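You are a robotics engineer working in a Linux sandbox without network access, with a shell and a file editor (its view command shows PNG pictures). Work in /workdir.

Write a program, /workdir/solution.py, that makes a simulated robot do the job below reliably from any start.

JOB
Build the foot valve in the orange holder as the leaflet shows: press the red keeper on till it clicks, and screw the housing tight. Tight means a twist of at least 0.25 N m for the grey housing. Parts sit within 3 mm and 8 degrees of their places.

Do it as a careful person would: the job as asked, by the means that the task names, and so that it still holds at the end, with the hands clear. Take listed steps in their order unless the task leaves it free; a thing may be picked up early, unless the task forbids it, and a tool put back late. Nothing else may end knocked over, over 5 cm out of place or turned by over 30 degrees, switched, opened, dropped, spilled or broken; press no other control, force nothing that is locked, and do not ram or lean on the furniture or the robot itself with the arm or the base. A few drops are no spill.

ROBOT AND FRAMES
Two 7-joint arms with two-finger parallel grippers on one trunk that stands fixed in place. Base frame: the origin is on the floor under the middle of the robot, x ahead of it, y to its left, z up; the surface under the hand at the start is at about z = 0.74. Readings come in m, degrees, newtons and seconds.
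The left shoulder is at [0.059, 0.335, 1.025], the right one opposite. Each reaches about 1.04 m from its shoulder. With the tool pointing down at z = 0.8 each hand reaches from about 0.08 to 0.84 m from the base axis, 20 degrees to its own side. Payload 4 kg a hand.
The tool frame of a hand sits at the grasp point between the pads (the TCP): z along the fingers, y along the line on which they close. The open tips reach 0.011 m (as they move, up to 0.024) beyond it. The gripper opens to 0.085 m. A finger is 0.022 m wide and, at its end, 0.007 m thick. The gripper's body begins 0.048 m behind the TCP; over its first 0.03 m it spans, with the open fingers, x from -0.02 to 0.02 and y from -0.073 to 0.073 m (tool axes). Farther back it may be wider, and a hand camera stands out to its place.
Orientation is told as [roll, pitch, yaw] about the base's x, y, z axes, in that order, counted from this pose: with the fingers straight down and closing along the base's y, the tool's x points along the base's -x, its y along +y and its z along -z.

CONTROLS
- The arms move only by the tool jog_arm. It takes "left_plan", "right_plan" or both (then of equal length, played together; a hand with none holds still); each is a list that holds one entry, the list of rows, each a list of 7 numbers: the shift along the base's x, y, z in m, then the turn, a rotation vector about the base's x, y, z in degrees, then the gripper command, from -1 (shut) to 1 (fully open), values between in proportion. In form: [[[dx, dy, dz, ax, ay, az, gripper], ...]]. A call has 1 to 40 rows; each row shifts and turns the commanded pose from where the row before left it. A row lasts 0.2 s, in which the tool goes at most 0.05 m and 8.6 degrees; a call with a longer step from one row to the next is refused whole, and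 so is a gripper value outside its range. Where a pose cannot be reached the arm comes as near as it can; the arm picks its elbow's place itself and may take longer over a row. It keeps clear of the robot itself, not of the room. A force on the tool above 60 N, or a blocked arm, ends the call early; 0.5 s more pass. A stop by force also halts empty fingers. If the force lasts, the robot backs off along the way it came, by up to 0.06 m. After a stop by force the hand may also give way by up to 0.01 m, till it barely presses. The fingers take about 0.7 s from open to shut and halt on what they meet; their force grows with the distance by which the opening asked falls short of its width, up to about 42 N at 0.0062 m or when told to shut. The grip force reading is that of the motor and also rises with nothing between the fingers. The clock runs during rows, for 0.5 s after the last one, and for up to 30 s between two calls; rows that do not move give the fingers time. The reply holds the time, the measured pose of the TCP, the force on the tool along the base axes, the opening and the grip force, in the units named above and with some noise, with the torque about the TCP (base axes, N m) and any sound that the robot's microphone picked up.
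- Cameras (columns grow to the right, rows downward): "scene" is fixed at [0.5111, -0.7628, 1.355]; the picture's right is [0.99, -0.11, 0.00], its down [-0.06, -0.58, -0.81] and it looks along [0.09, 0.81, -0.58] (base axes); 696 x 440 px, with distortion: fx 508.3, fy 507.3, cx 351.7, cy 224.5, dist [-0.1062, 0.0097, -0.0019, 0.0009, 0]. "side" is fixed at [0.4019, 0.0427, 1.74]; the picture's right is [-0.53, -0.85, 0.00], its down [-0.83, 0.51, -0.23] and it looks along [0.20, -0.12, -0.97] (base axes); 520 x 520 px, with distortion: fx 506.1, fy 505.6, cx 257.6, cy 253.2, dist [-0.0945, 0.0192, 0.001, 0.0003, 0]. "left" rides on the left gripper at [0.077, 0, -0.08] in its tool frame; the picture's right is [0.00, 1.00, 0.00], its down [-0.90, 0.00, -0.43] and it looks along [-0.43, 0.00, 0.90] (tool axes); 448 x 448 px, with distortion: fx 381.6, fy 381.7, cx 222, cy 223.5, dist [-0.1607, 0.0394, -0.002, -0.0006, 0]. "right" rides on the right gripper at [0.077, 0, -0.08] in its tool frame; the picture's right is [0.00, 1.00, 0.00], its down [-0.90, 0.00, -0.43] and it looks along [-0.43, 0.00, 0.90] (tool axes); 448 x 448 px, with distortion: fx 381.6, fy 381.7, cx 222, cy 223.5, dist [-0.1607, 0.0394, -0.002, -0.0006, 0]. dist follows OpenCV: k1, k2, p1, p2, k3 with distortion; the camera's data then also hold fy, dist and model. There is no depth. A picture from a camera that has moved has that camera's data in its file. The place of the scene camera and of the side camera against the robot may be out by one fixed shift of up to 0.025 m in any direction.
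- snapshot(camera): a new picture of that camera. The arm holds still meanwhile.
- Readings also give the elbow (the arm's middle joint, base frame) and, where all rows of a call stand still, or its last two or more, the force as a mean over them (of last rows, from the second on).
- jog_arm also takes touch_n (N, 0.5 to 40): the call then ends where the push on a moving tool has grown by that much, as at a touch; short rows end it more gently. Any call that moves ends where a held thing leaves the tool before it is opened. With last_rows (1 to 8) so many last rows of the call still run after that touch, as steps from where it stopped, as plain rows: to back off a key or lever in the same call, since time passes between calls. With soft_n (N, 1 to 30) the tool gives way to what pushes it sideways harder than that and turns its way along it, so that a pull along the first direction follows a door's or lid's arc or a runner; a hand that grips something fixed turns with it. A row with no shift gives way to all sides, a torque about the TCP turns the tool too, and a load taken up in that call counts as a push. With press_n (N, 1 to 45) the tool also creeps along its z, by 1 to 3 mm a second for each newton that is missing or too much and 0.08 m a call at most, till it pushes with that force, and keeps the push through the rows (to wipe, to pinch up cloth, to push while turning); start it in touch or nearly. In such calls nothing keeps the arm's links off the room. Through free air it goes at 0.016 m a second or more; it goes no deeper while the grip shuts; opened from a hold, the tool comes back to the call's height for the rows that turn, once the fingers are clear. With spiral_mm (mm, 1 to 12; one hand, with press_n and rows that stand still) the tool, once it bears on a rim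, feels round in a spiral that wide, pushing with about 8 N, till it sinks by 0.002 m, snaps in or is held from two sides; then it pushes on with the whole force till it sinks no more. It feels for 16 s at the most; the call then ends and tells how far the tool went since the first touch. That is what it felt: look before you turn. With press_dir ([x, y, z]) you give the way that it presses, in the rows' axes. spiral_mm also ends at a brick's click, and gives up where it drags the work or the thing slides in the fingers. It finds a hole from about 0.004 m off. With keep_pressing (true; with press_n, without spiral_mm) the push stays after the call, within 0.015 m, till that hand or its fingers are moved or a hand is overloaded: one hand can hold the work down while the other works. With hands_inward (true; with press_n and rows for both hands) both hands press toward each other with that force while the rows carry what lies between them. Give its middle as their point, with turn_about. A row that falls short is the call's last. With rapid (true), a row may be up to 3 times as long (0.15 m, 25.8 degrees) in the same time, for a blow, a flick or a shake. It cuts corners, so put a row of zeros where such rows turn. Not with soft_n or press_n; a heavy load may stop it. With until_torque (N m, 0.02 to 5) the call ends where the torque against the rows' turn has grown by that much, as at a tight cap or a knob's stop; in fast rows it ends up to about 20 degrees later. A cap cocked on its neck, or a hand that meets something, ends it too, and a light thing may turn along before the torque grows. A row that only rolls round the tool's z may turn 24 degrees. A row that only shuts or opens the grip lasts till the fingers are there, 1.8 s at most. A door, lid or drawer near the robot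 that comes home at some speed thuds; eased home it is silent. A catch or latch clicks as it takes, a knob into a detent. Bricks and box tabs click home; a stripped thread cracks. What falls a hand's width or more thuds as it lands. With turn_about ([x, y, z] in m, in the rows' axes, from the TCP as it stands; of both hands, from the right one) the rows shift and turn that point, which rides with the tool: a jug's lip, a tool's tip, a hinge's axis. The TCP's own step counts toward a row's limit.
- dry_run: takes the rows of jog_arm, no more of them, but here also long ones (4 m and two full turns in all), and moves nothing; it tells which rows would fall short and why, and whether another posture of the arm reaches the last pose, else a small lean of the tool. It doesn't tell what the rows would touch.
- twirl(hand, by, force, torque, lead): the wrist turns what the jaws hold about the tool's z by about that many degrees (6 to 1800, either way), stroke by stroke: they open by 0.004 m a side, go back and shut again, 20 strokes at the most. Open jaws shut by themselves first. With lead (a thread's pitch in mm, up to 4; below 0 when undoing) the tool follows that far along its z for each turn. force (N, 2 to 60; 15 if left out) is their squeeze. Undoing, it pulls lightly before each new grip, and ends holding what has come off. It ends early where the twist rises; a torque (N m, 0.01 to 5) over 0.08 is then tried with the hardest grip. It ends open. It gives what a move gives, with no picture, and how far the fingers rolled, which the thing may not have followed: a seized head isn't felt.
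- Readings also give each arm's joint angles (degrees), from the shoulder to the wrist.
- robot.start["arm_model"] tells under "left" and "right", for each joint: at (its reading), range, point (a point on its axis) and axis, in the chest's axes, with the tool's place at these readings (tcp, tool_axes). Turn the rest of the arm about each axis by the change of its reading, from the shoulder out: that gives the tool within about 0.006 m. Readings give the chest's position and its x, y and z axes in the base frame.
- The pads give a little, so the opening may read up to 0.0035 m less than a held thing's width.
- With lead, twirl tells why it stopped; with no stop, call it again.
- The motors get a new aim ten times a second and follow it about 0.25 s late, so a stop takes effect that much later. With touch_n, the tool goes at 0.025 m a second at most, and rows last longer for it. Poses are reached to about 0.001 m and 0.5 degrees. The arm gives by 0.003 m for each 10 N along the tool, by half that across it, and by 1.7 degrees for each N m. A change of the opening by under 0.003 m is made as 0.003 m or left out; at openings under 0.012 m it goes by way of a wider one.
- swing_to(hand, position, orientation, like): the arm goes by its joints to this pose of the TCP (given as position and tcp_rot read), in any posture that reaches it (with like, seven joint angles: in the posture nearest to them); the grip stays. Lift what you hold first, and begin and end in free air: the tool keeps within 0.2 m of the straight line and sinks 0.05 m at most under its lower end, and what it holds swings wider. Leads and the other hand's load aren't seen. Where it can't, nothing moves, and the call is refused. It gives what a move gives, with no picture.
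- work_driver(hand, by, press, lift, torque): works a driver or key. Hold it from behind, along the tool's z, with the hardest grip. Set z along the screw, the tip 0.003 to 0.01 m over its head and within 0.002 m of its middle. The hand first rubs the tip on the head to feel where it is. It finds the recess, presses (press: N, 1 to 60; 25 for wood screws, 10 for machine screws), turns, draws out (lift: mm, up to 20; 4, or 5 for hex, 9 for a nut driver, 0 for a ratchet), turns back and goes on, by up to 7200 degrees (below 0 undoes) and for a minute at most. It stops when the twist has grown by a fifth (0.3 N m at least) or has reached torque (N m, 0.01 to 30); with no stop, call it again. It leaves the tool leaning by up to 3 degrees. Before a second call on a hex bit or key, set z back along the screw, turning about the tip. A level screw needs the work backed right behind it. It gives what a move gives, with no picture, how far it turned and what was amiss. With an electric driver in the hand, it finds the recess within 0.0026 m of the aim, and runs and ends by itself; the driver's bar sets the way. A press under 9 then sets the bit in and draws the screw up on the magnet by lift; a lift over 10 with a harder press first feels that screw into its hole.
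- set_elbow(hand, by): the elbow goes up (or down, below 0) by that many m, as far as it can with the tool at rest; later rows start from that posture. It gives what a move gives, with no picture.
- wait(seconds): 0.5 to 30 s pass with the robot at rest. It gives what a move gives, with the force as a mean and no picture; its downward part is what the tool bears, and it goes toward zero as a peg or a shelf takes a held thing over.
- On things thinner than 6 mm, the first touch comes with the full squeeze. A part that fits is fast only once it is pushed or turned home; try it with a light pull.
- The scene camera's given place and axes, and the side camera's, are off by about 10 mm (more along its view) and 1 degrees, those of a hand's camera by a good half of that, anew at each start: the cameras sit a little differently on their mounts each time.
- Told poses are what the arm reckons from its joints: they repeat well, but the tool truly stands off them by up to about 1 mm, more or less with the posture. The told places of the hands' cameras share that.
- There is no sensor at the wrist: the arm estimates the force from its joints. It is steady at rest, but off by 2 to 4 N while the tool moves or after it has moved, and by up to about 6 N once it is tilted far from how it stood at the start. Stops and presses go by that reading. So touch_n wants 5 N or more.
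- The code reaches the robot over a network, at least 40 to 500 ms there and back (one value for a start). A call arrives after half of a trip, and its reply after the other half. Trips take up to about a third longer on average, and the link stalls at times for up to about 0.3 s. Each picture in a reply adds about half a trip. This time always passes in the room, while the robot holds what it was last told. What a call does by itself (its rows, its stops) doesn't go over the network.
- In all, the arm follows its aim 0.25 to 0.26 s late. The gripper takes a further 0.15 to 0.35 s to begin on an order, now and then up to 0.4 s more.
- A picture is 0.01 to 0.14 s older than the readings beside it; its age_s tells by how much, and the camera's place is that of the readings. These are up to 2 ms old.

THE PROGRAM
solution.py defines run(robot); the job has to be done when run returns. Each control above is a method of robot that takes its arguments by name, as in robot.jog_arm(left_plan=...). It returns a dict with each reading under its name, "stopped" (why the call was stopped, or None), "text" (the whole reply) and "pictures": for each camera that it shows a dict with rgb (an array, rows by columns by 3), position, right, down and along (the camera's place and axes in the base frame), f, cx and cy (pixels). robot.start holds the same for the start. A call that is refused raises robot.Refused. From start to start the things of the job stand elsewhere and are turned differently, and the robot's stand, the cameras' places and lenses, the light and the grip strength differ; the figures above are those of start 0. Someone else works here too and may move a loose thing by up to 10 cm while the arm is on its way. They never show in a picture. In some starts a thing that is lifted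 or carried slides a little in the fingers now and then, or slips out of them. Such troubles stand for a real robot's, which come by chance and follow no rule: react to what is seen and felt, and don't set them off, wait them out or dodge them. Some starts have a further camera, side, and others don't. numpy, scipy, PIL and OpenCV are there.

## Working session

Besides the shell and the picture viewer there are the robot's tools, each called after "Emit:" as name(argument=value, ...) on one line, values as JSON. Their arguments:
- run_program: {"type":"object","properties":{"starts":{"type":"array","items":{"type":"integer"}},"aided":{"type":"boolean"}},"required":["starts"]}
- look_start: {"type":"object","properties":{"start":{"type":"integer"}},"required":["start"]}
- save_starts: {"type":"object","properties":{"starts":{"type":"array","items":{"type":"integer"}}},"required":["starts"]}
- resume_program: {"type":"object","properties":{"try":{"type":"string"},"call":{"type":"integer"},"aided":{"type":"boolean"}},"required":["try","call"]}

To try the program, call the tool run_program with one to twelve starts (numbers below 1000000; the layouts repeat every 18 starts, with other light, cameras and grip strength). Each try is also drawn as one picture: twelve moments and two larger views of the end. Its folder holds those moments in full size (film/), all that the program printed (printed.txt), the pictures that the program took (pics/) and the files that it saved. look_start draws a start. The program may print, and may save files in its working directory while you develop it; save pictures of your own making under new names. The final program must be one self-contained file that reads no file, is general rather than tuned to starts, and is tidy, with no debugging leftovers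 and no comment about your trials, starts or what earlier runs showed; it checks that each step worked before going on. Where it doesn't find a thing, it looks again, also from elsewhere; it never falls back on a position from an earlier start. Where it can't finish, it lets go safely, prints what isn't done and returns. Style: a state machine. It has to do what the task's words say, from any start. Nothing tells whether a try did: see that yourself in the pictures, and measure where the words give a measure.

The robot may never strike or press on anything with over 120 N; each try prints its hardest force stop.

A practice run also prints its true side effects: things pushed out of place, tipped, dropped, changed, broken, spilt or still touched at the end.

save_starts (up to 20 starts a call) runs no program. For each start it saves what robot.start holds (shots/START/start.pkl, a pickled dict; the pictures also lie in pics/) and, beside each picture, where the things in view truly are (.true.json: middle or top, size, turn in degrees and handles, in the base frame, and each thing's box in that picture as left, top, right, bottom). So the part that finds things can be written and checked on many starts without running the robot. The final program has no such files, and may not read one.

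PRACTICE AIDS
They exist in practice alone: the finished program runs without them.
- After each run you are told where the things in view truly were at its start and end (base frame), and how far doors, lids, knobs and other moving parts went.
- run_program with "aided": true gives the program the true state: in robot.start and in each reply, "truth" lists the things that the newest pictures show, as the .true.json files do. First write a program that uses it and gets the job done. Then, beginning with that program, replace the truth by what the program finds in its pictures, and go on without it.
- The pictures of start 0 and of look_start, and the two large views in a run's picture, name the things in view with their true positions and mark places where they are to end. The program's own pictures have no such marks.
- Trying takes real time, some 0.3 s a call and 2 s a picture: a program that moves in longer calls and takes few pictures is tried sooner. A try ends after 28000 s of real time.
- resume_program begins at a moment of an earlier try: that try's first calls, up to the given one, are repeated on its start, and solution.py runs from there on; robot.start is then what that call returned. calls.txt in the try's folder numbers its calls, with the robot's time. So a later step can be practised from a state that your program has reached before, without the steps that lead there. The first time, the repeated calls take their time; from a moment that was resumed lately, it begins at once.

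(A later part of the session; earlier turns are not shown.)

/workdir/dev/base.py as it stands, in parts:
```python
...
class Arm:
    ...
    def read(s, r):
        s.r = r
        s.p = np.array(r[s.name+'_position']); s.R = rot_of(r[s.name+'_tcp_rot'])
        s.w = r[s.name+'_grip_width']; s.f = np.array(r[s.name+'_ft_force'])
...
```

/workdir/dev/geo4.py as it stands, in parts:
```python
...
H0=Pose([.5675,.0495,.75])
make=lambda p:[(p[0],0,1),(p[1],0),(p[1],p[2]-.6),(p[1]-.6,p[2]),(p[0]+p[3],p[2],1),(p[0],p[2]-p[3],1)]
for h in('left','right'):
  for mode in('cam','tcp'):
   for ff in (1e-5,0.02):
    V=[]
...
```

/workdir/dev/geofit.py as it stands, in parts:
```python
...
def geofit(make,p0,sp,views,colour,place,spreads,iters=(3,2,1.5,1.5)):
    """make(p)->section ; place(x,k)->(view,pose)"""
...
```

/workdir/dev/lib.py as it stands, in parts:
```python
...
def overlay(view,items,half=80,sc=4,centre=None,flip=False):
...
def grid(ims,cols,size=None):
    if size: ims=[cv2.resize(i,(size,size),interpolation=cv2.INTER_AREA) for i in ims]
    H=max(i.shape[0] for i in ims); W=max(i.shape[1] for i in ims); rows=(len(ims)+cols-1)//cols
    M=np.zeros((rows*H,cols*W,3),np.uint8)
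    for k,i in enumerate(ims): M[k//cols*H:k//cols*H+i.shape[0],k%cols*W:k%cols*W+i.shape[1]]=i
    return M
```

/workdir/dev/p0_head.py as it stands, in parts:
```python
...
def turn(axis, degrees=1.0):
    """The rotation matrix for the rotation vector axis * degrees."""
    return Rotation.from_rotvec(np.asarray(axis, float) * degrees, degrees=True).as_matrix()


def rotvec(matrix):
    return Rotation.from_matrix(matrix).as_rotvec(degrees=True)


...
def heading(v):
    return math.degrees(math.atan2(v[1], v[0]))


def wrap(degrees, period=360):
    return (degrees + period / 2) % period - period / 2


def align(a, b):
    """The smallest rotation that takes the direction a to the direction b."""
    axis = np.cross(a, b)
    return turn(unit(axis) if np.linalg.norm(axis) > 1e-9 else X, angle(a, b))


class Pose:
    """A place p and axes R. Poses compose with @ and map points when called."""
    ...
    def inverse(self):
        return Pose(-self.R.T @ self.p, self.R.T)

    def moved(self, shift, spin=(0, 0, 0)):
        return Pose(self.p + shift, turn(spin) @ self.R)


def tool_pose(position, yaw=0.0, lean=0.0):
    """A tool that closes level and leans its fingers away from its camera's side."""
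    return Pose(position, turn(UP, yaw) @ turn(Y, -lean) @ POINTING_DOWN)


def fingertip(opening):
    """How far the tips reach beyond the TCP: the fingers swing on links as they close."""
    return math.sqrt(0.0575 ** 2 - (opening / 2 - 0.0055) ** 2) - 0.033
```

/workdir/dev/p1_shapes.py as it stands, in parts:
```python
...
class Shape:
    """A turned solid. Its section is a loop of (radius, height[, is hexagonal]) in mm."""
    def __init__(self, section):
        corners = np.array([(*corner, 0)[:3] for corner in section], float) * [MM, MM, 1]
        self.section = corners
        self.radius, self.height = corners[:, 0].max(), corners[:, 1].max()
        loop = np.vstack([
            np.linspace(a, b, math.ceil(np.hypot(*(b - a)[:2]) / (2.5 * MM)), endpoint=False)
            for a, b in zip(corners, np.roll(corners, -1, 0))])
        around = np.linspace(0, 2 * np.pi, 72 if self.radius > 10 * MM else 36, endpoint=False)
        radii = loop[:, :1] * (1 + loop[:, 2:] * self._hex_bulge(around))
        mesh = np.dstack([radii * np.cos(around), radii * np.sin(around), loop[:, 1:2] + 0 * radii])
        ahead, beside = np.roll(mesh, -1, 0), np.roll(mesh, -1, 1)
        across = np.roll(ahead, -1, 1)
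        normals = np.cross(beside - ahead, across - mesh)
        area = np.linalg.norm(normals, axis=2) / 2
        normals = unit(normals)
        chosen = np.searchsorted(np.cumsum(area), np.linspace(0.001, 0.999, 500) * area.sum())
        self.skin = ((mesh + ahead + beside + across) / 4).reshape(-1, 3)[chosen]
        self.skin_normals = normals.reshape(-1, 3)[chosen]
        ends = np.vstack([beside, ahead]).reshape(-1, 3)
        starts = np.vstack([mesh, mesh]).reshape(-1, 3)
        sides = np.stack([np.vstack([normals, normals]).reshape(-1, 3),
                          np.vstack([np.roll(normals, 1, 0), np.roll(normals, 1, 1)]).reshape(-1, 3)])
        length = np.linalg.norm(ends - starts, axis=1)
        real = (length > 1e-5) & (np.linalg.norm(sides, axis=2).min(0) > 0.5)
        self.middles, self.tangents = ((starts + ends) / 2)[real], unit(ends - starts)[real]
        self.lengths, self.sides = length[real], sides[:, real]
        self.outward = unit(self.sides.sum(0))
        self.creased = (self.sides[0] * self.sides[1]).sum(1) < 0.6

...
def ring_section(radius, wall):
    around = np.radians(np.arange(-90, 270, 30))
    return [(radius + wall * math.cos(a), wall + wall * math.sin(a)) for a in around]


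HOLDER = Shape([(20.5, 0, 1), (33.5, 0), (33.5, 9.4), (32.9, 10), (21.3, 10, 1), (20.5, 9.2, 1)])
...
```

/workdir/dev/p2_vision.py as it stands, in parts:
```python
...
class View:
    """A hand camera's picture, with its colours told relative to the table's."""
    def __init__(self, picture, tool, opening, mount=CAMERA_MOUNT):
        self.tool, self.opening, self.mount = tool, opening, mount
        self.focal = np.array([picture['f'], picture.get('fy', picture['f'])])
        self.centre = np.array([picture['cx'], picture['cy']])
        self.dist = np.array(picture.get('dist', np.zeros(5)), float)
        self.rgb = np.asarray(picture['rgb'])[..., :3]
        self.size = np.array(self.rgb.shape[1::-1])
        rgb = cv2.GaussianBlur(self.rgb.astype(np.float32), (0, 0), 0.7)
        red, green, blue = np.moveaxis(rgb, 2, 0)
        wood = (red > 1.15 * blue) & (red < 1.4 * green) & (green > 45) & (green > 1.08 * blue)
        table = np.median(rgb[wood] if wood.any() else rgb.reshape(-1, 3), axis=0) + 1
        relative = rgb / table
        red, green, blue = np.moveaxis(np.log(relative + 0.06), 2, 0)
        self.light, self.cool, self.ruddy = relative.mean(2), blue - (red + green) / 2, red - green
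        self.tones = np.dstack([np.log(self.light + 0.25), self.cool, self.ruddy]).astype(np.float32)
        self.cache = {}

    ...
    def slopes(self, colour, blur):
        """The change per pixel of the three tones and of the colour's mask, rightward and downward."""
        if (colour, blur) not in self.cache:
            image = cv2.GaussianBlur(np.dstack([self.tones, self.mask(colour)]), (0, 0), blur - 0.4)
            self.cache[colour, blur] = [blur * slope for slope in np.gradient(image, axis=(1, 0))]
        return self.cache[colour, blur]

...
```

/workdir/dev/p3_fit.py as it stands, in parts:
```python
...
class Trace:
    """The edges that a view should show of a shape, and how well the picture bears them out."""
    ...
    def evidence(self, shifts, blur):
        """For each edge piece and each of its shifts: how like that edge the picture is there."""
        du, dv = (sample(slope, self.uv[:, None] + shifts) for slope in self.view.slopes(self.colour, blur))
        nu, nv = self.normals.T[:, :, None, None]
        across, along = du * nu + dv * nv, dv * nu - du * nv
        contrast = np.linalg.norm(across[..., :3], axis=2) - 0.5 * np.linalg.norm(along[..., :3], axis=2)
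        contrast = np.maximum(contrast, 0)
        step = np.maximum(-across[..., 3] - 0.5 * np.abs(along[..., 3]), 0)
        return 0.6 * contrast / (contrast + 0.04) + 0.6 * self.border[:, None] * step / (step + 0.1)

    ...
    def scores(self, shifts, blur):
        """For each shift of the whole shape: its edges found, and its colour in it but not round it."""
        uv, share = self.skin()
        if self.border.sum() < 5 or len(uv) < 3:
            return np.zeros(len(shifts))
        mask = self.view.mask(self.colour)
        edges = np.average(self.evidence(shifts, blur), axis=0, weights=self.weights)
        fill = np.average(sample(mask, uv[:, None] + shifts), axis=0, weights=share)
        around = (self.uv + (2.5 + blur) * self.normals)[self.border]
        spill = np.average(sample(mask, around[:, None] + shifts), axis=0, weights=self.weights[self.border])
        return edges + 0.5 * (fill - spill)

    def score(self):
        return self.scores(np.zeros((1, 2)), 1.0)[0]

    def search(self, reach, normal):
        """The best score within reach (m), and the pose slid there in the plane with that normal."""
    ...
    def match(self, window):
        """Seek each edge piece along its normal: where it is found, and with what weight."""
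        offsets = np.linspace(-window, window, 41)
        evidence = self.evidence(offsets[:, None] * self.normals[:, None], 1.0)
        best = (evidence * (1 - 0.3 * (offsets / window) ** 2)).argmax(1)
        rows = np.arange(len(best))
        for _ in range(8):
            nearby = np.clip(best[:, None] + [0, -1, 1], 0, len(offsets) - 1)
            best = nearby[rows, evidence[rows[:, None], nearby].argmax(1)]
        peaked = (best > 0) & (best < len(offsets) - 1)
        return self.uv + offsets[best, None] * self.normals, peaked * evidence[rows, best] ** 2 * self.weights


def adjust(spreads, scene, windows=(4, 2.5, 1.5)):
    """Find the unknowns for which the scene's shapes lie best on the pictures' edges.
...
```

```bash
cd /workdir; cat > dev/geo5.py <<'EOF'
exec(open('dev/lib.py').read()); exec(open('dev/geofit.py').read())
np.set_printoptions(precision=2,suppress=True,linewidth=160)
log=pickle.load(open('runs/003_start3/look.pkl','rb'))
mounts={h:Pose(*pickle.load(open(f'/tmp/mount_{h}.pkl','rb'))) for h in('left','right')}
G={'strainer':('blue',Pose([.586,.196,.74],turn(UP,2)),lambda p:[(0,0),(p[0],0,1),(p[0],p[1],1),(p[2],p[1]),(p[2],p[3]),(p[4],p[3]),(p[4],p[5]),(p[6],p[5]),(p[6],p[7]),(p[8],p[7]),(p[8],p[9]),(p[10],p[9]),(p[10],10),(0,10)],[20,10,18.5,42,24.5,46,20.3,58,17,52,14]),
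'disc':('black',Pose([.694,.212,.759]),lambda p:[(p[0],0),(p[1],0),(p[1],p[2]),(p[0],p[2])],[3.4,15.5,5]),
'oring':('black',Pose([.698,.287,.759]),lambda p:ring_section(p[0],p[1]),[22.2,1.9]),
'flange':('brass',Pose([.65,-.085,.759]),lambda p:[(p[0],0),(p[1],0),(p[1],p[2]),(p[3],p[2]),(p[3],p[4]),(p[0],p[4])],[3.4,13.5,3,6.5,10]),
'keeper':('red',Pose([.584,-.173,.759]),lambda p:[(3,0),(p[0],0),(p[0],p[1]-.6),(p[0]-.6,p[1]),(0,p[1]),(0,7),(3,7)],[8.5,10]),
'spring':('steel',Pose([.615,-.278,.74]),lambda p:[(p[0],0),(p[1],0),(p[1],p[2]),(p[0],p[2])],[4.6,6,15]),
'seat':('white',Pose([.503,-.214,.74]),lambda p:[(p[4],0),(p[0],0),(p[0],p[1]),(p[4],p[1]),(p[4],6),(p[2],6),(p[2],p[3]-1),(p[2]-1,p[3]),(0,p[3]),(0,0)],[16.5,12,3,48,11.5]),
'housing':('grey',Pose([.442+.0425*np.cos(np.radians(7)),-.075+.0425*np.sin(np.radians(7)),.765],turn(UP,-173)@turn(Y,90)),lambda p:[(21,0),(p[0],0),(p[0],p[1]),(p[2],p[3]),(p[2],p[4]),(p[5],p[4]),(p[5],60),(21,48)],[25,50,17.5,62,85,14])}
ims=[]
for name,(col,P0,make,p0) in G.items():
    V=[]
    for k,(n,p,P,R) in enumerate(log):
        if n==name: V.append(View(p,Pose(p['position'],np.c_[p['right'],p['down'],p['along']])@CAMERA_MOUNT.inverse(),0.085,mounts['left' if k<7 else 'right']))
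    sh=Shape(make(p0)); B=[]
    for v in V:
        s,q=Trace(v,sh,col,P0).search(0.006,UP); B.append(q)
    place=lambda x,k:(V[k],B[k].moved(np.r_[x[2+2*k:4+2*k],x[0]]*MM,UP*x[1]))
    p,x,rms=geofit(make,p0,[1.]*len(p0),len(V),col,place,[.5,5]+[3]*2*len(V),(4,3,2,1.5,1.5))
    sh=Shape(make(p))
    print(name,p,x[:2],[((place(x,k)[1].p-P0.p)*1e3).round(1) for k in range(len(V))],round(rms,2),[round(Trace(V[k],sh,col,place(x,k)[1]).score(),2) for k in range(len(V))])
    ims+=[overlay(v,[(sh,place(x,k)[1])],half={'housing':130,'strainer':105,'disc':60,'flange':55,'keeper':45,'spring':40}.get(name,75),sc=4) for k,v in enumerate(V)]
cv2.imwrite('/tmp/a.png',grid([ims[i] for i in (1,2,4,6,7,8,10,12,13,14,15,16)],4,440))
EOF
python3 dev/geo5.py
```

```text
strainer [19.98 10.6  19.68 41.64 25.4  45.4  20.99 56.73 17.11 51.75 13.8 ] [-0.24  0.76] [array([ 0.6, -0.8, -0.2]), array([ 2.1, -0.8, -0.2]), array([ 1.3, -2.9, -0.2])] 0.38 [np.float64(0.98), np.float64(1.02), np.float64(1.03)]
disc [ 3.68 15.63  2.88] [0.15 0.02] [array([ 0.3, -1. ,  0.2]), array([0.9, 1.8, 0.2])] 0.29 [np.float64(1.29), np.float64(1.14)]
oring [23.28  1.24] [-0.12  0.38] [array([ 0.3, -0.3, -0.1]), array([ 1.8, -0.4, -0.1])] 0.32 [np.float64(1.38), np.float64(1.15)]
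flange [ 3.25 13.71  3.49  6.72 10.46] [-0.25  0.25] [array([-1.7,  0.1, -0.2]), array([-1.7, -0.7, -0.2])] 0.35 [np.float64(1.07), np.float64(1.06)]
keeper [8.88 9.43] [-0.2   2.49] [array([-1.5, -0.2, -0.2]), array([-1.3, -0.1, -0.2])] 0.31 [np.float64(1.51), np.float64(1.45)]
spring [ 4.94  6.01 13.74] [-0.02  0.75] [array([-1.,  0., -0.]), array([ 0.2,  0.7, -0. ])] 0.42 [np.float64(1.1), np.float64(0.8)]
seat [16.96 10.72  2.78 47.37 11.92] [-0.13  0.69] [array([-1.1, -0.6, -0.1]), array([ 0.5, -0. , -0.1])] 0.3 [np.float64(0.99), np.float64(0.97)]
housing [26.21 48.34 18.92 60.17 84.66 16.09] [-0.5   0.12] [array([-2.3,  0.1, -0.5]), array([ 0. , -0.9, -0.5])] 0.36 [np.float64(1.27), np.float64(0.94)]
```

View /tmp/a.png

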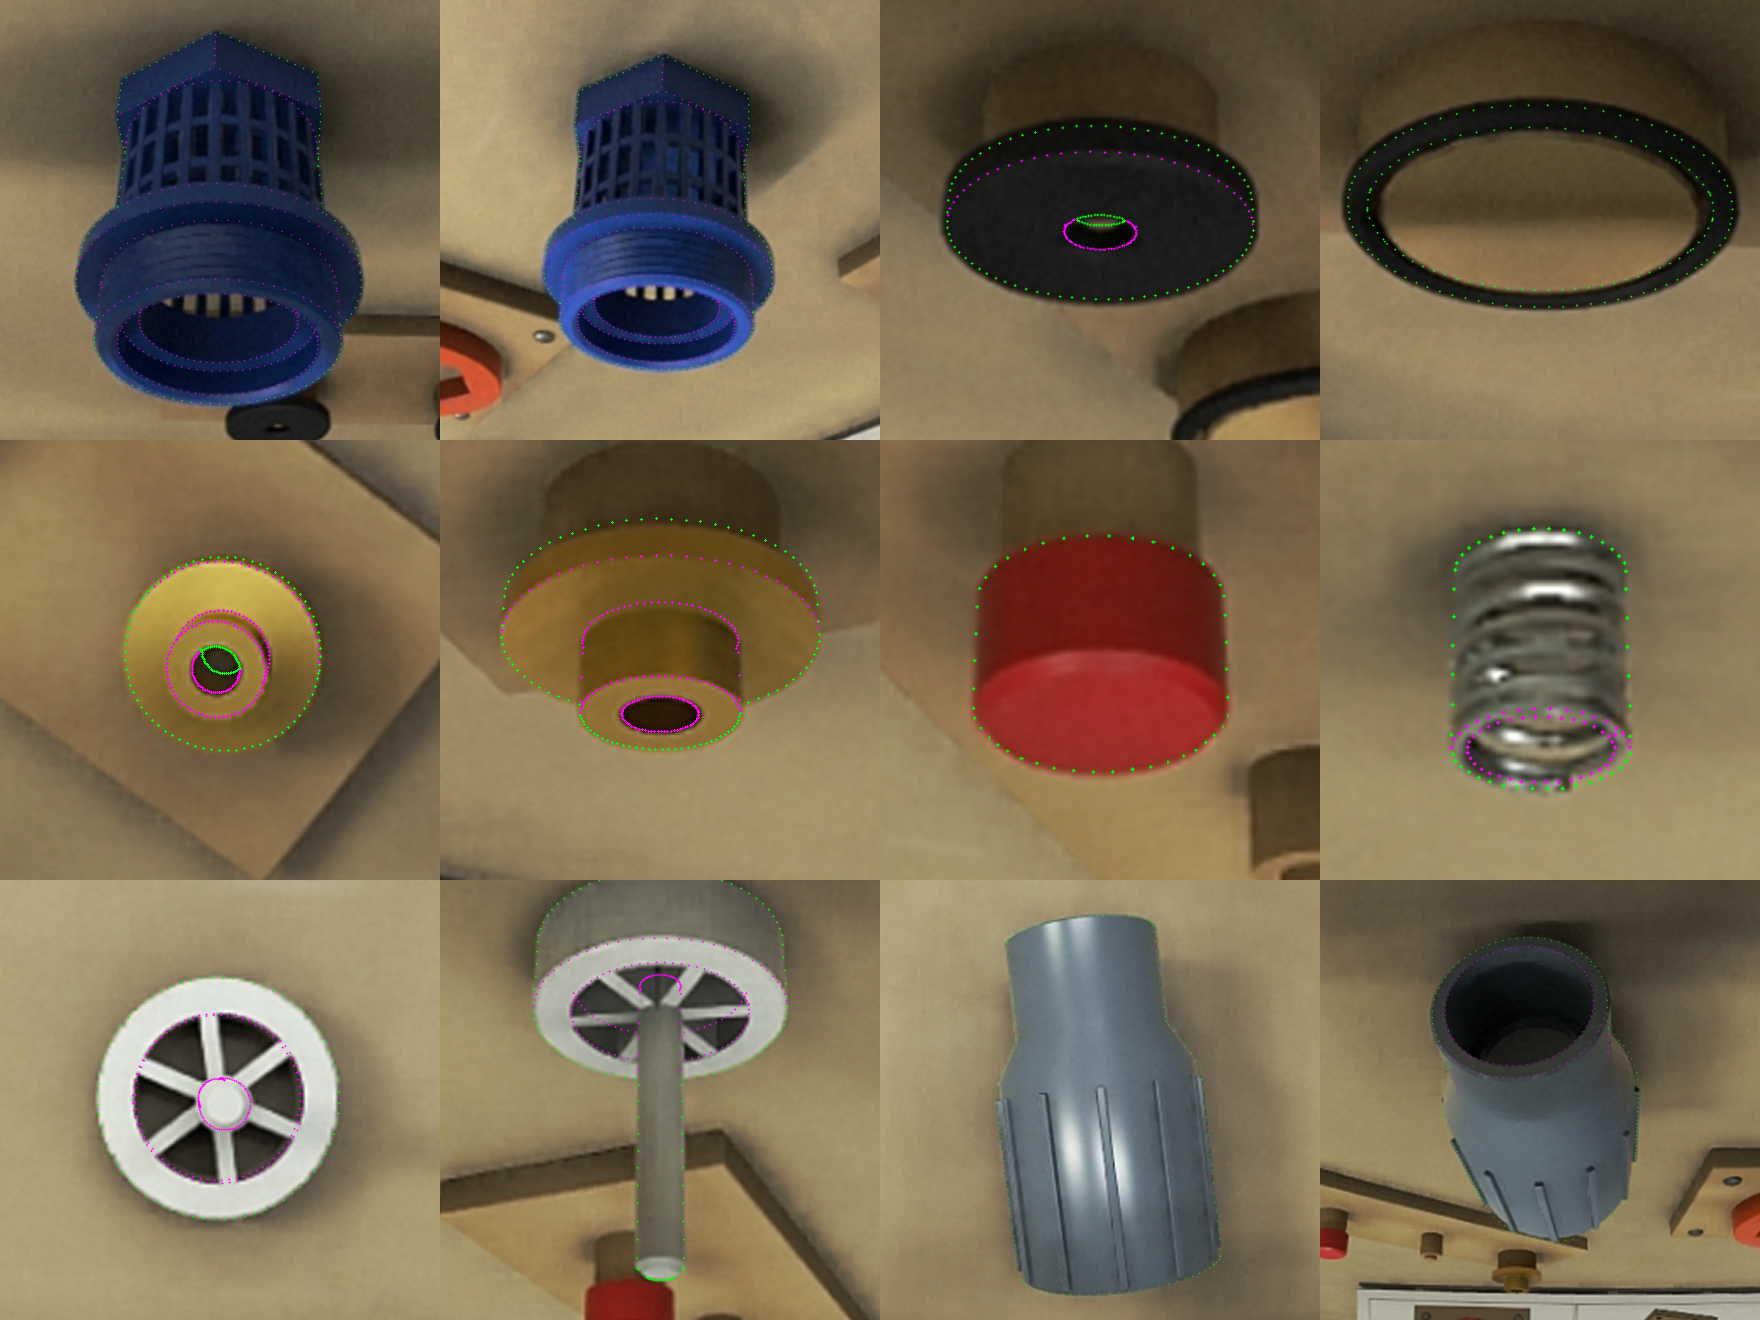

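```bash
cd /workdir; python3 - <<'EOF'
s=open('/workdir/dev/p2_vision.py').read()
s=s.replace('''        self.tones = np.dstack([np.log(self.light + 0.25), self.cool, self.ruddy]).astype(np.float32)
''','''        opponent = np.array([[1 / 3, -0.75, 1.5], [1 / 3, -0.75, -1.5], [1 / 3, 1.5, 0]])
        self.tones = (relative @ opponent).astype(np.float32)
        self.gain = 1 / (cv2.GaussianBlur(self.light, (0, 0), 12)[..., None] + 0.25)
''')
s=s.replace('''            self.cache[colour, blur] = [blur * slope for slope in np.gradient(image, axis=(1, 0))]
''','''            scale = blur * np.dstack([self.gain] * 3 + [np.ones_like(self.gain)])
            self.cache[colour, blur] = [scale * slope for slope in np.gradient(image, axis=(1, 0))]
''')
open('/workdir/dev/p2_vision.py','w').write(s)
s=open('/workdir/dev/p3_fit.py').read()
s=s.replace('''        """For each edge piece and each of its shifts: how like that edge the picture is there."""''','''        """For each edge piece and each of its shifts: the contrast, and the likeness to that edge."""''')
s=s.replace("        return 0.6 * contrast / (contrast + 0.04) + 0.6 * self.border[:, None] * step / (step + 0.1)","        return contrast, 0.6 * (contrast / (contrast + 0.04) + self.border[:, None] * step / (step + 0.1))")
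s=s.replace("np.average(self.evidence(shifts, blur), axis=0","np.average(self.evidence(shifts, blur)[1], axis=0")
s=s.replace("        evidence = self.evidence(offsets","        contrast, evidence = self.evidence(offsets")
s=s.replace('''        for _ in range(8):
            nearby = np.clip(best[:, None] + [0, -1, 1], 0, len(offsets) - 1)
            best = nearby[rows, evidence[rows[:, None], nearby].argmax(1)]''','''        for _ in range(round(30 / window)):
            nearby = np.clip(best[:, None] + [0, -1, 1], 0, len(offsets) - 1)
            best = nearby[rows, contrast[rows[:, None], nearby].argmax(1)]''')
open('/workdir/dev/p3_fit.py','w').write(s)
s=open('/workdir/dev/p1_shapes.py').read()
s=s.replace(".sum(1) < 0.6",".sum(1) < 0.8")
open('/workdir/dev/p1_shapes.py','w').write(s)
s=open('/workdir/dev/geo5.py').read()
s=s.replace("(p[0],p[1]-.6),(p[0]-.6,p[1]),","(p[0],p[1]),").replace("(p[4],6),(p[2],6)","(p[4],p[1]-.1),(p[2],p[1]-.1)")
open('/workdir/dev/geo5.py','w').write(s)
EOF
sed -i 's/^HOLDER = .*/HOLDER = Shape([(20.5, 0, 1), (33.5, 0), (33.5, 9.8), (21.3, 10, 1), (20.5, 9.2, 1)])/' dev/p1_shapes.py
sed -i 's/(p\[1\],p\[2\]-.6),(p\[1\]-.6,p\[2\])/(p[1],p[2]-.2)/; s/for ff in (1e-5,0.02)/for ff in (1e-5,)/' dev/geo4.py
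python3 dev/geo3.py | grep -v '^  '; python3 dev/geo4.py; python3 dev/geo5.py
```

```text
left cam [ 0.37  2.51 -1.46] [ 0.19 -0.61 -0.68] [568.18  49.5  750.78] 0.09 0.25
left tcp [ 0.71  2.66 -0.41] [ 0.22 -0.69 -0.64] [567.74  50.4  749.75] 0.22 0.21
right cam [-1.5  -2.39  7.53] [-0.03 -0.3  -0.69] [566.88  49.44 750.03] 0.23 0.19
right tcp [-1.68 -1.88  7.45] [-0.03 -0.3  -0.19] [567.1   49.88 748.93] -0.27 0.19
left cam [20.53 33.76  9.51  0.56] [ 0.34  0.04 -0.71 -0.    0.01  0.01  0.73  0.    0.93  0.12] 0.0 0.354
left tcp [20.5  33.69  9.53  0.65] [ 0.58  0.18  0.67  0.01 -0.08  0.08  0.27  0.89 -0.08  0.2 ] 0.0 0.331
right cam [20.5  33.71  9.68  0.89] [ 0.32 -0.05 -0.62 -0.   -0.   -0.01 -0.58 -0.05  0.19  0.25] -0.0 0.366
right tcp [20.63 33.94  9.5   0.35] [ 0.46  0.41 -1.58  0.1   0.03  0.23 -0.34  0.43 -0.97  0.15] -0.0 0.429
strainer [20.12 10.94 20.01 41.37 25.55 45.48 20.23 57.65 18.08 51.34 13.86] [0.21 0.65] [array([ 0.9, -0.8,  0.2]), array([ 1.9, -0.7,  0.2]), array([ 1.1, -2.6,  0.2])] 0.32 [np.float64(0.99), np.float64(1.0), np.float64(1.01)]
disc [ 2.79 15.96  3.82] [0.19 0.02] [array([ 0.6, -0.9,  0.2]), array([0.7, 1.3, 0.2])] 0.32 [np.float64(1.2), np.float64(0.96)]
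oring [22.91  2.04] [-0.2   0.04] [array([ 0.6, -0.4, -0.2]), array([ 0.5, -0.3, -0.2])] 0.38 [np.float64(1.1), np.float64(0.73)]
flange [ 3.49 13.85  3.05  6.91  9.99] [-0.01  0.06] [array([-1. ,  0.1, -0. ]), array([-0.8, -0.1, -0. ])] 0.27 [np.float64(1.06), np.float64(1.0)]
keeper [8.91 9.31] [-0.11  0.71] [array([-1.3, -0.2, -0.1]), array([-1.2,  0. , -0.1])] 0.3 [np.float64(1.51), np.float64(1.3)]
spring [ 5.05  5.91 14.29] [-0.03 -0.52] [array([-0.8,  0. , -0. ]), array([ 0.6,  0.9, -0. ])] 0.36 [np.float64(1.09), np.float64(0.8)]
seat [16.79 11.02  2.98 47.34 11.9 ] [-0.09  0.12] [array([-0.9, -0.6, -0.1]), array([ 0.7,  0.1, -0.1])] 0.29 [np.float64(0.96), np.float64(0.96)]
housing [26.27 48.46 19.01 60.56 84.46 16.05] [-0.08  0.19] [array([-2.1,  0.2, -0.1]), array([-0.3, -0.8, -0.1])] 0.36 [np.float64(1.27), np.float64(0.93)]
```

```bash
cd /workdir; python3 - <<'EOF'
s=open('/workdir/dev/p1_shapes.py').read()
i=s.index('HOLDER = ')
s=s[:i]+'''HOLDER = Shape([(20.5, 0, 1), (33.7, 0), (33.7, 9.7), (21.3, 9.8, 1), (20.5, 9, 1)])
STRAINER = Shape([(0, 0), (20, 0, 1), (20, 11, 1), (19.9, 11), (19.9, 41.5), (25.5, 41.5), (25.5, 45.5),
                  (20.3, 45.5), (20.3, 57.5), (17.5, 57.5), (17.5, 51.5), (14, 51.5), (14, 11), (0, 11)])
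SEAT = Shape([(0, 0), (16.8, 0), (16.8, 11), (3, 11), (3, 46.7), (2, 47.7), (0, 47.7)])
DISC = Shape([(3.4, 0), (16, 0), (16, 4.3), (3.4, 4.3)])
FLANGE = Shape([(3.5, 0), (13.9, 0), (13.9, 3), (6.9, 3), (6.9, 10), (3.5, 10)])
SPRING = Shape([(4.9, 0), (6, 0), (6, 14.5), (4.9, 14.5)])
KEEPER = Shape([(3.2, 0), (8.9, 0), (8.9, 9.5), (0, 9.5), (0, 7), (3.2, 7)])
O_RING = Shape(ring_section(22.9, 1.9))
HOUSING = Shape([(21, 0), (26.1, 0), (26.1, 48.5), (19, 60.5), (19, 84.7), (16, 84.7), (16, 60), (21, 48)])


'''
open('/workdir/dev/p1_shapes.py','w').write(s)
EOF
cat > dev/exp_arm.py <<'EOF'
import pickle
np.set_printoptions(precision=2,suppress=True,linewidth=160)
def rot_of(rpy): return Rotation.from_euler('xyz',rpy,degrees=True).as_matrix()@POINTING_DOWN
LOG=[]
class Hand:
    def __init__(s,robot,name):
        s.robot,s.name,s.mount=robot,name,CAMERA_MOUNT; s.read(robot.start); s.asked=0.085
    def read(s,r):
        s.r=r; n=s.name
        s.tool=Pose(r[n+'_position'],rot_of(r[n+'_tcp_rot'])); s.opening=r[n+'_grip_width']; s.force=np.array(r[n+'_ft_force']); s.joints=r[n+'_joint angles']
    def rows(s,a,b,step=0.04,astep=8):
        d=b.p-a.p; w=rotvec(b.R@a.R.T); n=max(1,math.ceil(np.linalg.norm(d)/step),math.ceil(np.linalg.norm(w)/astep))
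        return [[*(d/n),*(w/n)]]*n
    def jog(s,rows,**kw):
        g=min(1,s.asked/0.085*2-1)
        for i in range(0,len(rows),40):
            r=s.robot.jog_arm(**{s.name+'_plan':[[[float(v) for v in row]+[g] for row in rows[i:i+40]]]},**kw); s.read(r)
            extra={k:v for k,v in r.items() if not(k.startswith(('left','right','chest')) or k in('text','pictures','truth','time','stopped'))}
            if r['stopped'] or extra: print('   >>',r['stopped'],extra)
            if r['stopped']: break
        return r
    def move(s,*poses,step=0.04,**kw):
        rows=[]; a=s.tool
        for b in poses: rows+=s.rows(a,b,step); a=b
        return s.jog(rows+[[0]*6],**kw)
    def settle(s,pose):
        for _ in range(3):
            s.move(pose)
            e=(s.tool.p-pose.p)*1e3; a=rotvec(s.tool.R@pose.R.T); print('   settle',e,a)
            if np.linalg.norm(e)<0.25 and np.linalg.norm(a)<0.25: break
    def grip(s,w):
        s.asked=w; s.jog([[0]*6]*3); print('   grip',w,'->',s.opening,s.r[s.name+'_finger_force'])
    def look(s,tag=''):
        p=s.robot.snapshot(camera=s.name)['pictures'][s.name]
        LOG.append((tag,s.name,p,s.tool.p,s.tool.R,s.opening,s.mount.p,s.mount.R)); pickle.dump(LOG,open('views.pkl','wb'))
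        return View(p,s.tool,s.opening,s.mount)
    def vantage(s,target,dist,yaw=0,lean=0):
        t=tool_pose(target,yaw,lean); c=t@CAMERA_MOUNT
        return t.moved(target-dist*c.axis-c.p)
    def state(s,tag): print(tag,s.tool.p*1e3,'F',s.force,'T',s.r[s.name+'_wrist_torque'],'w',s.opening)
def truth(h,name):
    for t in h.robot.snapshot(camera='side').get('truth',[]):
        if name in t['name']: print('   TRUE',t['name'],t['centre'],t['yaw'],t['tilt'],t['foot_top_z'])
def locate(h,shape,col,pose,reach=0.008,yaw=False,tag='',z=0.01,cover=()):
    v=h.look(tag); s,pose=Trace(v,shape,col,pose,cover).search(reach,UP)
    x=adjust([3,3,z,5 if yaw else .01],lambda x:[(v,v.mount,shape,col,pose.moved(x[:3]*MM,UP*x[3]),cover)])
    pose=pose.moved(x[:3]*MM,UP*x[3]); print('   loc',tag,pose.p*1e3,round(heading(pose.R[:,0]),1),round(Trace(v,shape,col,pose,cover).score(),2)); return pose
def inhand(v,shape,col,held,G):
    def f(x): return Pose(G+x[:3]*MM,turn(x[3:6]))@Pose(-G)@held
    x=adjust([2,.4,1,1,3,2],lambda x:[(v,v.mount,shape,col,v.tool@f(x),())])
    print('   inhand',x,round(Trace(v,shape,col,v.tool@f(x)).score(),2)); return f(x)
def hands(robot):
    L,R=Hand(robot,'left'),Hand(robot,'right')
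    L.mount=CAMERA_MOUNT.moved(np.array([.9,2.7,-.2])*MM,[.22,-.69,-.64]); R.mount=CAMERA_MOUNT.moved(np.array([-1.5,-1.8,7])*MM,[-.03,-.3,-.19])
    return L,R
def pick(h,shape,col,pose,d,tipz,ask=0,yaw=0,hexy=False,tag=''):
    z=pose.p[2]+tipz+fingertip(d)
    h.asked=min(.085,d+0.02)
    h.move(tool_pose([*h.tool.p[:2],0.95]),tool_pose([*pose.p[:2],0.95],yaw),tool_pose([*pose.p[:2],z+0.05],yaw))
    pose=locate(h,shape,col,pose,yaw=hexy,tag=tag)
    h.settle(tool_pose([*pose.p[:2],z],yaw)); pose2=locate(h,shape,col,pose,0.002,yaw=hexy,tag=tag)
    h.grip(ask); held=h.tool.inverse()@pose2; held.p[1]=0
    h.move(h.tool.moved(UP*0.02),step=0.01); h.move(tool_pose([*pose.p[:2],0.95],yaw)); h.state('lifted')
    return held
def hover(h,shape,col,held,G,target,tshape,tcol,tpose,lift,hexy=False,tag=''):
    """align the held part over target; returns held"""
    for k in range(2):
        cur=h.tool@held
        R=align(cur.axis,UP)@cur.R
        if hexy: R=turn(UP,wrap(heading(tpose.R[:,0])-heading(R[:,0]),60))@R
        goal=Pose([*tpose.p[:2],target+lift],R)@held.inverse()
        if k==0: h.move(Pose([*goal.p[:2],0.95],goal.R))
        h.settle(goal); v=h.look(tag); held=inhand(v,shape,col,held,G)
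        cover=[(shape,v.tool@held)]
        x=adjust([2,2,.5,2 if hexy else .01],lambda x:[(v,v.mount,tshape,tcol,tpose.moved(x[:3]*MM,UP*x[3]),cover)])
        tpose=tpose.moved(x[:3]*MM,UP*x[3]); print('   target',tpose.p*1e3,x,'off',((v.tool@held).p-tpose.p)*1e3)
    cur=h.tool@held; h.settle(h.tool.moved([*(tpose.p-cur.p)[:2],0]))
    return held
def lower(h,held,z,touch=8):
    h.move(h.tool.moved(UP*(z-(h.tool@held).p[2])),step=0.003,touch_n=touch); h.state('lowered'); print('   part at',(h.tool@held).p*1e3)
def leave(h,d):
    h.grip(min(.085,d+0.012)); h.move(h.tool.moved(UP*0.06),step=0.02); h.look('after')
def park(h): h.move(tool_pose([*h.tool.p[:2],0.97]),tool_pose([0.45,0.33 if h.name=='left' else -0.33,1.0]))
EOF
cat > dev/e1.py <<'EOF'
def run(robot):
    L,R=hands(robot); H=Pose([.5675,.05,.75]); park(R)
    held=pick(L,STRAINER,'blue',Pose([.586,.196,.74],turn(UP,2)),0.0406,0.047,hexy=True,tag='strainer')
    held=hover(L,STRAINER,'blue',held,np.array([0,0,.017]),.75,HOLDER,'orange',H,0.025,True,'hover strainer')
    lower(L,held,0.748); leave(L,0.04); truth(L,'strainer'); S=locate(L,STRAINER,'blue',H,0.003,True,'placed',z=2); park(L)
    S=Pose([*S.p[:2],.75],S.R)
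    held=pick(R,SEAT,'white',Pose([.503,-.214,.74]),0.006,0.027,tag='seat')
    held=hover(R,SEAT,'white',held,np.array([0,0,.014]),.8015,STRAINER,'blue',S,0.02,tag='hover seat')
    lower(R,held,0.7995); leave(R,0.012); truth(R,'seat'); E=locate(R,SEAT,'white',S.moved(UP*.0515),0.003,tag='placed',z=2,cover=[(STRAINER,S)]); park(R)
    E=Pose([*E.p[:2],.8015])
    held=pick(L,DISC,'black',Pose([.694,.212,.759]),0.032,-0.002,ask=0.028,tag='disc')
    held=hover(L,DISC,'black',held,np.array([0,0,.02]),.8495,SEAT,'white',E,0.01,tag='hover disc')
    lower(L,held,0.816); leave(L,0.032); truth(L,'disc'); park(L)
    held=pick(R,FLANGE,'brass',Pose([.65,-.085,.759]),0.0138,0.0038,tag='flange')
    held=hover(R,FLANGE,'brass',held,np.array([0,0,.021]),.8495,STRAINER,'blue',S,0.01,tag='hover flange')
    lower(R,held,0.815); leave(R,0.014); truth(R,'flange')
    held=pick(R,SPRING,'steel',Pose([.615,-.278,.74]),0.012,0.003,ask=0.009,tag='spring')
    held=hover(R,SPRING,'steel',held,np.array([0,0,.018]),.8495,STRAINER,'blue',S,0.01,tag='hover spring')
    lower(R,held,0.826); leave(R,0.012); truth(R,'spring')
    held=pick(R,KEEPER,'red',Pose([.584,-.173,.759]),0.018,-0.001,tag='keeper')
    held=hover(R,KEEPER,'red',held,np.array([0,0,.019]),.8495,STRAINER,'blue',S,0.01,tag='hover keeper')
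    lower(R,held,0.838)
    for k in range(8):
        R.move(R.tool.moved(-UP*0.0015),step=0.001); R.state('push')
        if R.force[2]>40: break
    R.move(R.tool.moved(UP*0.005)); R.state('back'); leave(R,0.018); truth(R,'keeper'); park(R)
    held=pick(L,O_RING,'black',Pose([.698,.287,.759]),0.0496,-0.002,ask=0.046,tag='oring')
    held=hover(L,O_RING,'black',held,np.array([0,0,.017]),.8495,STRAINER,'blue',S,0.01,tag='hover oring')
    lower(L,held,0.7985); leave(L,0.05); truth(L,'ring'); park(L)
EOF
cat dev/p0*.py dev/p1*.py dev/p2*.py dev/p3*.py dev/exp_arm.py dev/e1.py > solution.py
```

```text
(no output)
```

Emit:
run_program(starts=[3], aided=true)

```text
start 3: the program ran to its end; ended at 236 s after 198 calls; force stops 0; side effects: none; picture: runs/005_start3/film.png
truly, at the start (base frame, m): blue strainer middle [0.586, 0.196, 0.769], turned -28.0 degrees; stemmed seat middle [0.503, -0.214, 0.764], turned 127.0 degrees; rubber disc middle [0.694, 0.212, 0.761], turned -93.0 degrees; brass flange middle [0.65, -0.085, 0.764], turned -127.0 degrees; steel spring middle [0.615, -0.278, 0.747], turned 53.0 degrees; black o-ring middle [0.698, 0.287, 0.761], turned -93.0 degrees; red keeper middle [0.584, -0.173, 0.764], turned -127.0 degrees; grey housing middle [0.442, -0.075, 0.766], turned -173.0 degrees; long bobbin strip middle [0.617, -0.129, 0.751], turned -127.0 degrees; short bobbin strip middle [0.696, 0.25, 0.751], turned -93.0 degrees; foot valve leaflet middle [0.86, 0.003, 0.873], turned -92.0 degrees
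truly, at the end (base frame, m): blue strainer middle [0.568, 0.05, 0.779], turned -30.0 degrees; stemmed seat middle [0.569, 0.051, 0.826], turned 122.0 degrees; rubber disc middle [0.569, 0.051, 0.816], turned -95.0 degrees; brass flange middle [0.569, 0.051, 0.824], turned -128.0 degrees; steel spring middle [0.568, 0.05, 0.836], turned 51.0 degrees; black o-ring middle [0.698, 0.287, 0.761], turned -93.0 degrees; red keeper middle [0.569, 0.05, 0.851], turned -126.0 degrees; grey housing middle [0.442, -0.075, 0.766], turned -173.0 degrees; short bobbin strip middle [0.696, 0.25, 0.751], turned -93.0 degrees; long bobbin strip middle [0.616, -0.129, 0.751], turned -127.0 degrees
l got {'stopped in row 8 (right hand)': "the force on the tool changed by as much as was asked; the commanded pose now lies on the row's line, as far along as the tool got"}
lowered [568.1  50.2 868.9] F [ 1.1  0.2 -0.6] T [-0.07, 0.05, 0.1] w 0.0177
   part at [569.02  50.21 843.12]
push [568.   50.2 868.8] F [1.1 0.2 0.7] T [-0.05, 0.07, 0.1] w 0.0177
push [568.2  50.3 868.7] F [ 0.6 -0.2  3.7] T [-0.05, 0.07, 0.1] w 0.0177
push [568.3  50.5 868.7] F [ 0.2 -0.4  4.9] T [-0.06, 0.06, 0.1] w 0.0177
push [568.3  50.6 868.6] F [ 0.8 -0.1  7.6] T [-0.04, 0.03, 0.11] w 0.0177
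push [568.4  50.7 868.6] F [ 0.1 -0.4  9.9] T [-0.09, 0.04, 0.12] w 0.0177
push [568.4  50.7 868.6] F [ 0.6 -0.1 11.1] T [-0.09, 0.04, 0.12] w 0.0177
push [568.4  50.8 868.7] F [-0.1 -0.6 14. ] T [-0.12, 0.05, 0.12] w 0.0177
push [568.4  50.9 868.7] F [-0.4 -0.9 15.3] T [-0.12, 0.06, 0.13] w 0.0177
back [568.4  50.9 868.8] F [1.2 0.5 8.4] T [-0.09, 0.02, 0.12] w 0.0177
   grip 0.03 -> 0.0296 0.1
   TRUE red keeper [0.569, 0.051, 0.851] -125.0 0 [0.846, 0.856]
   loc oring [696.88 287.55 759.  ] -0.0 1.22
   settle [ 0.82 -0.75  0.24] [-0.1  0.1  0.1]
   settle [-0.98  0.05  0.24] [-0.1  0.1  0.1]
   settle [ 0.92 -0.15 -0.86] [-0.1  0.1 -0.4]
   loc oring [696.84 287.8  759.  ] -0.0 1.0
   grip 0.046 -> 0.0488 8.1
   >> stopped in row 4 (left hand): the held thing left the tool; the commanded pose is now the measured one {'stopped in row 4 (left hand)': 'the held thing left the tool; the commanded pose is now the measured one'}
lifted [696.9 287.2 950.3] F [ 0.1  1.4 -2.1] T [-0.44, -0.07, -0.13] w 0.0456
   settle [0.25 0.74 0.5 ] [ 0. -0.  0.]
   settle [-0.65 -0.56 -0.7 ] [ 0. -0.  0.]
   settle [0.05 0.44 0.5 ] [-0.1 -0.  -0. ]
   inhand [ 0.35  0.03 -0.22  0.02 -0.7   0.02] 0.09
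   target [568.3   50.5  749.64] [ 0.61 -0.09 -0.36 -0.  ] off [ -0.9    0.53 110.57]
   settle [ 0.58 -0.63  0.23] [-0.02  0.   -0.  ]
   settle [ 0.08 -0.03  0.03] [-0.02  0.   -0.  ]
   inhand [ 0.33  0.04 -0.38 -0.02 -0.01  0.03] 0.1
   target [568.81  50.5  749.41] [ 0.51 -0.   -0.23 -0.  ] off [ -0.76  -0.   110.5 ]
   settle [-0.16  0.8   0.1 ] [0. 0. 0.]
   settle [ 0.34 -0.   -0.2 ] [0. 0. 0.]
   settle [-0.26 -0.8  -0.1 ] [0. 0. 0.]
lowered [570.5  49.3 817.5] F [-0.1 -0.6  0.3] T [-0.02, -0.35, 0.02] w 0.0456
   part at [568.85  49.4  799.41]
   grip 0.062 -> 0.0615 0.1
   TRUE steel spring [0.568, 0.05, 0.836] 51.0 0 [0.829, 0.844]
   TRUE black o-ring [0.698, 0.287, 0.761] -93.0 0 [0.759, 0.762]
```

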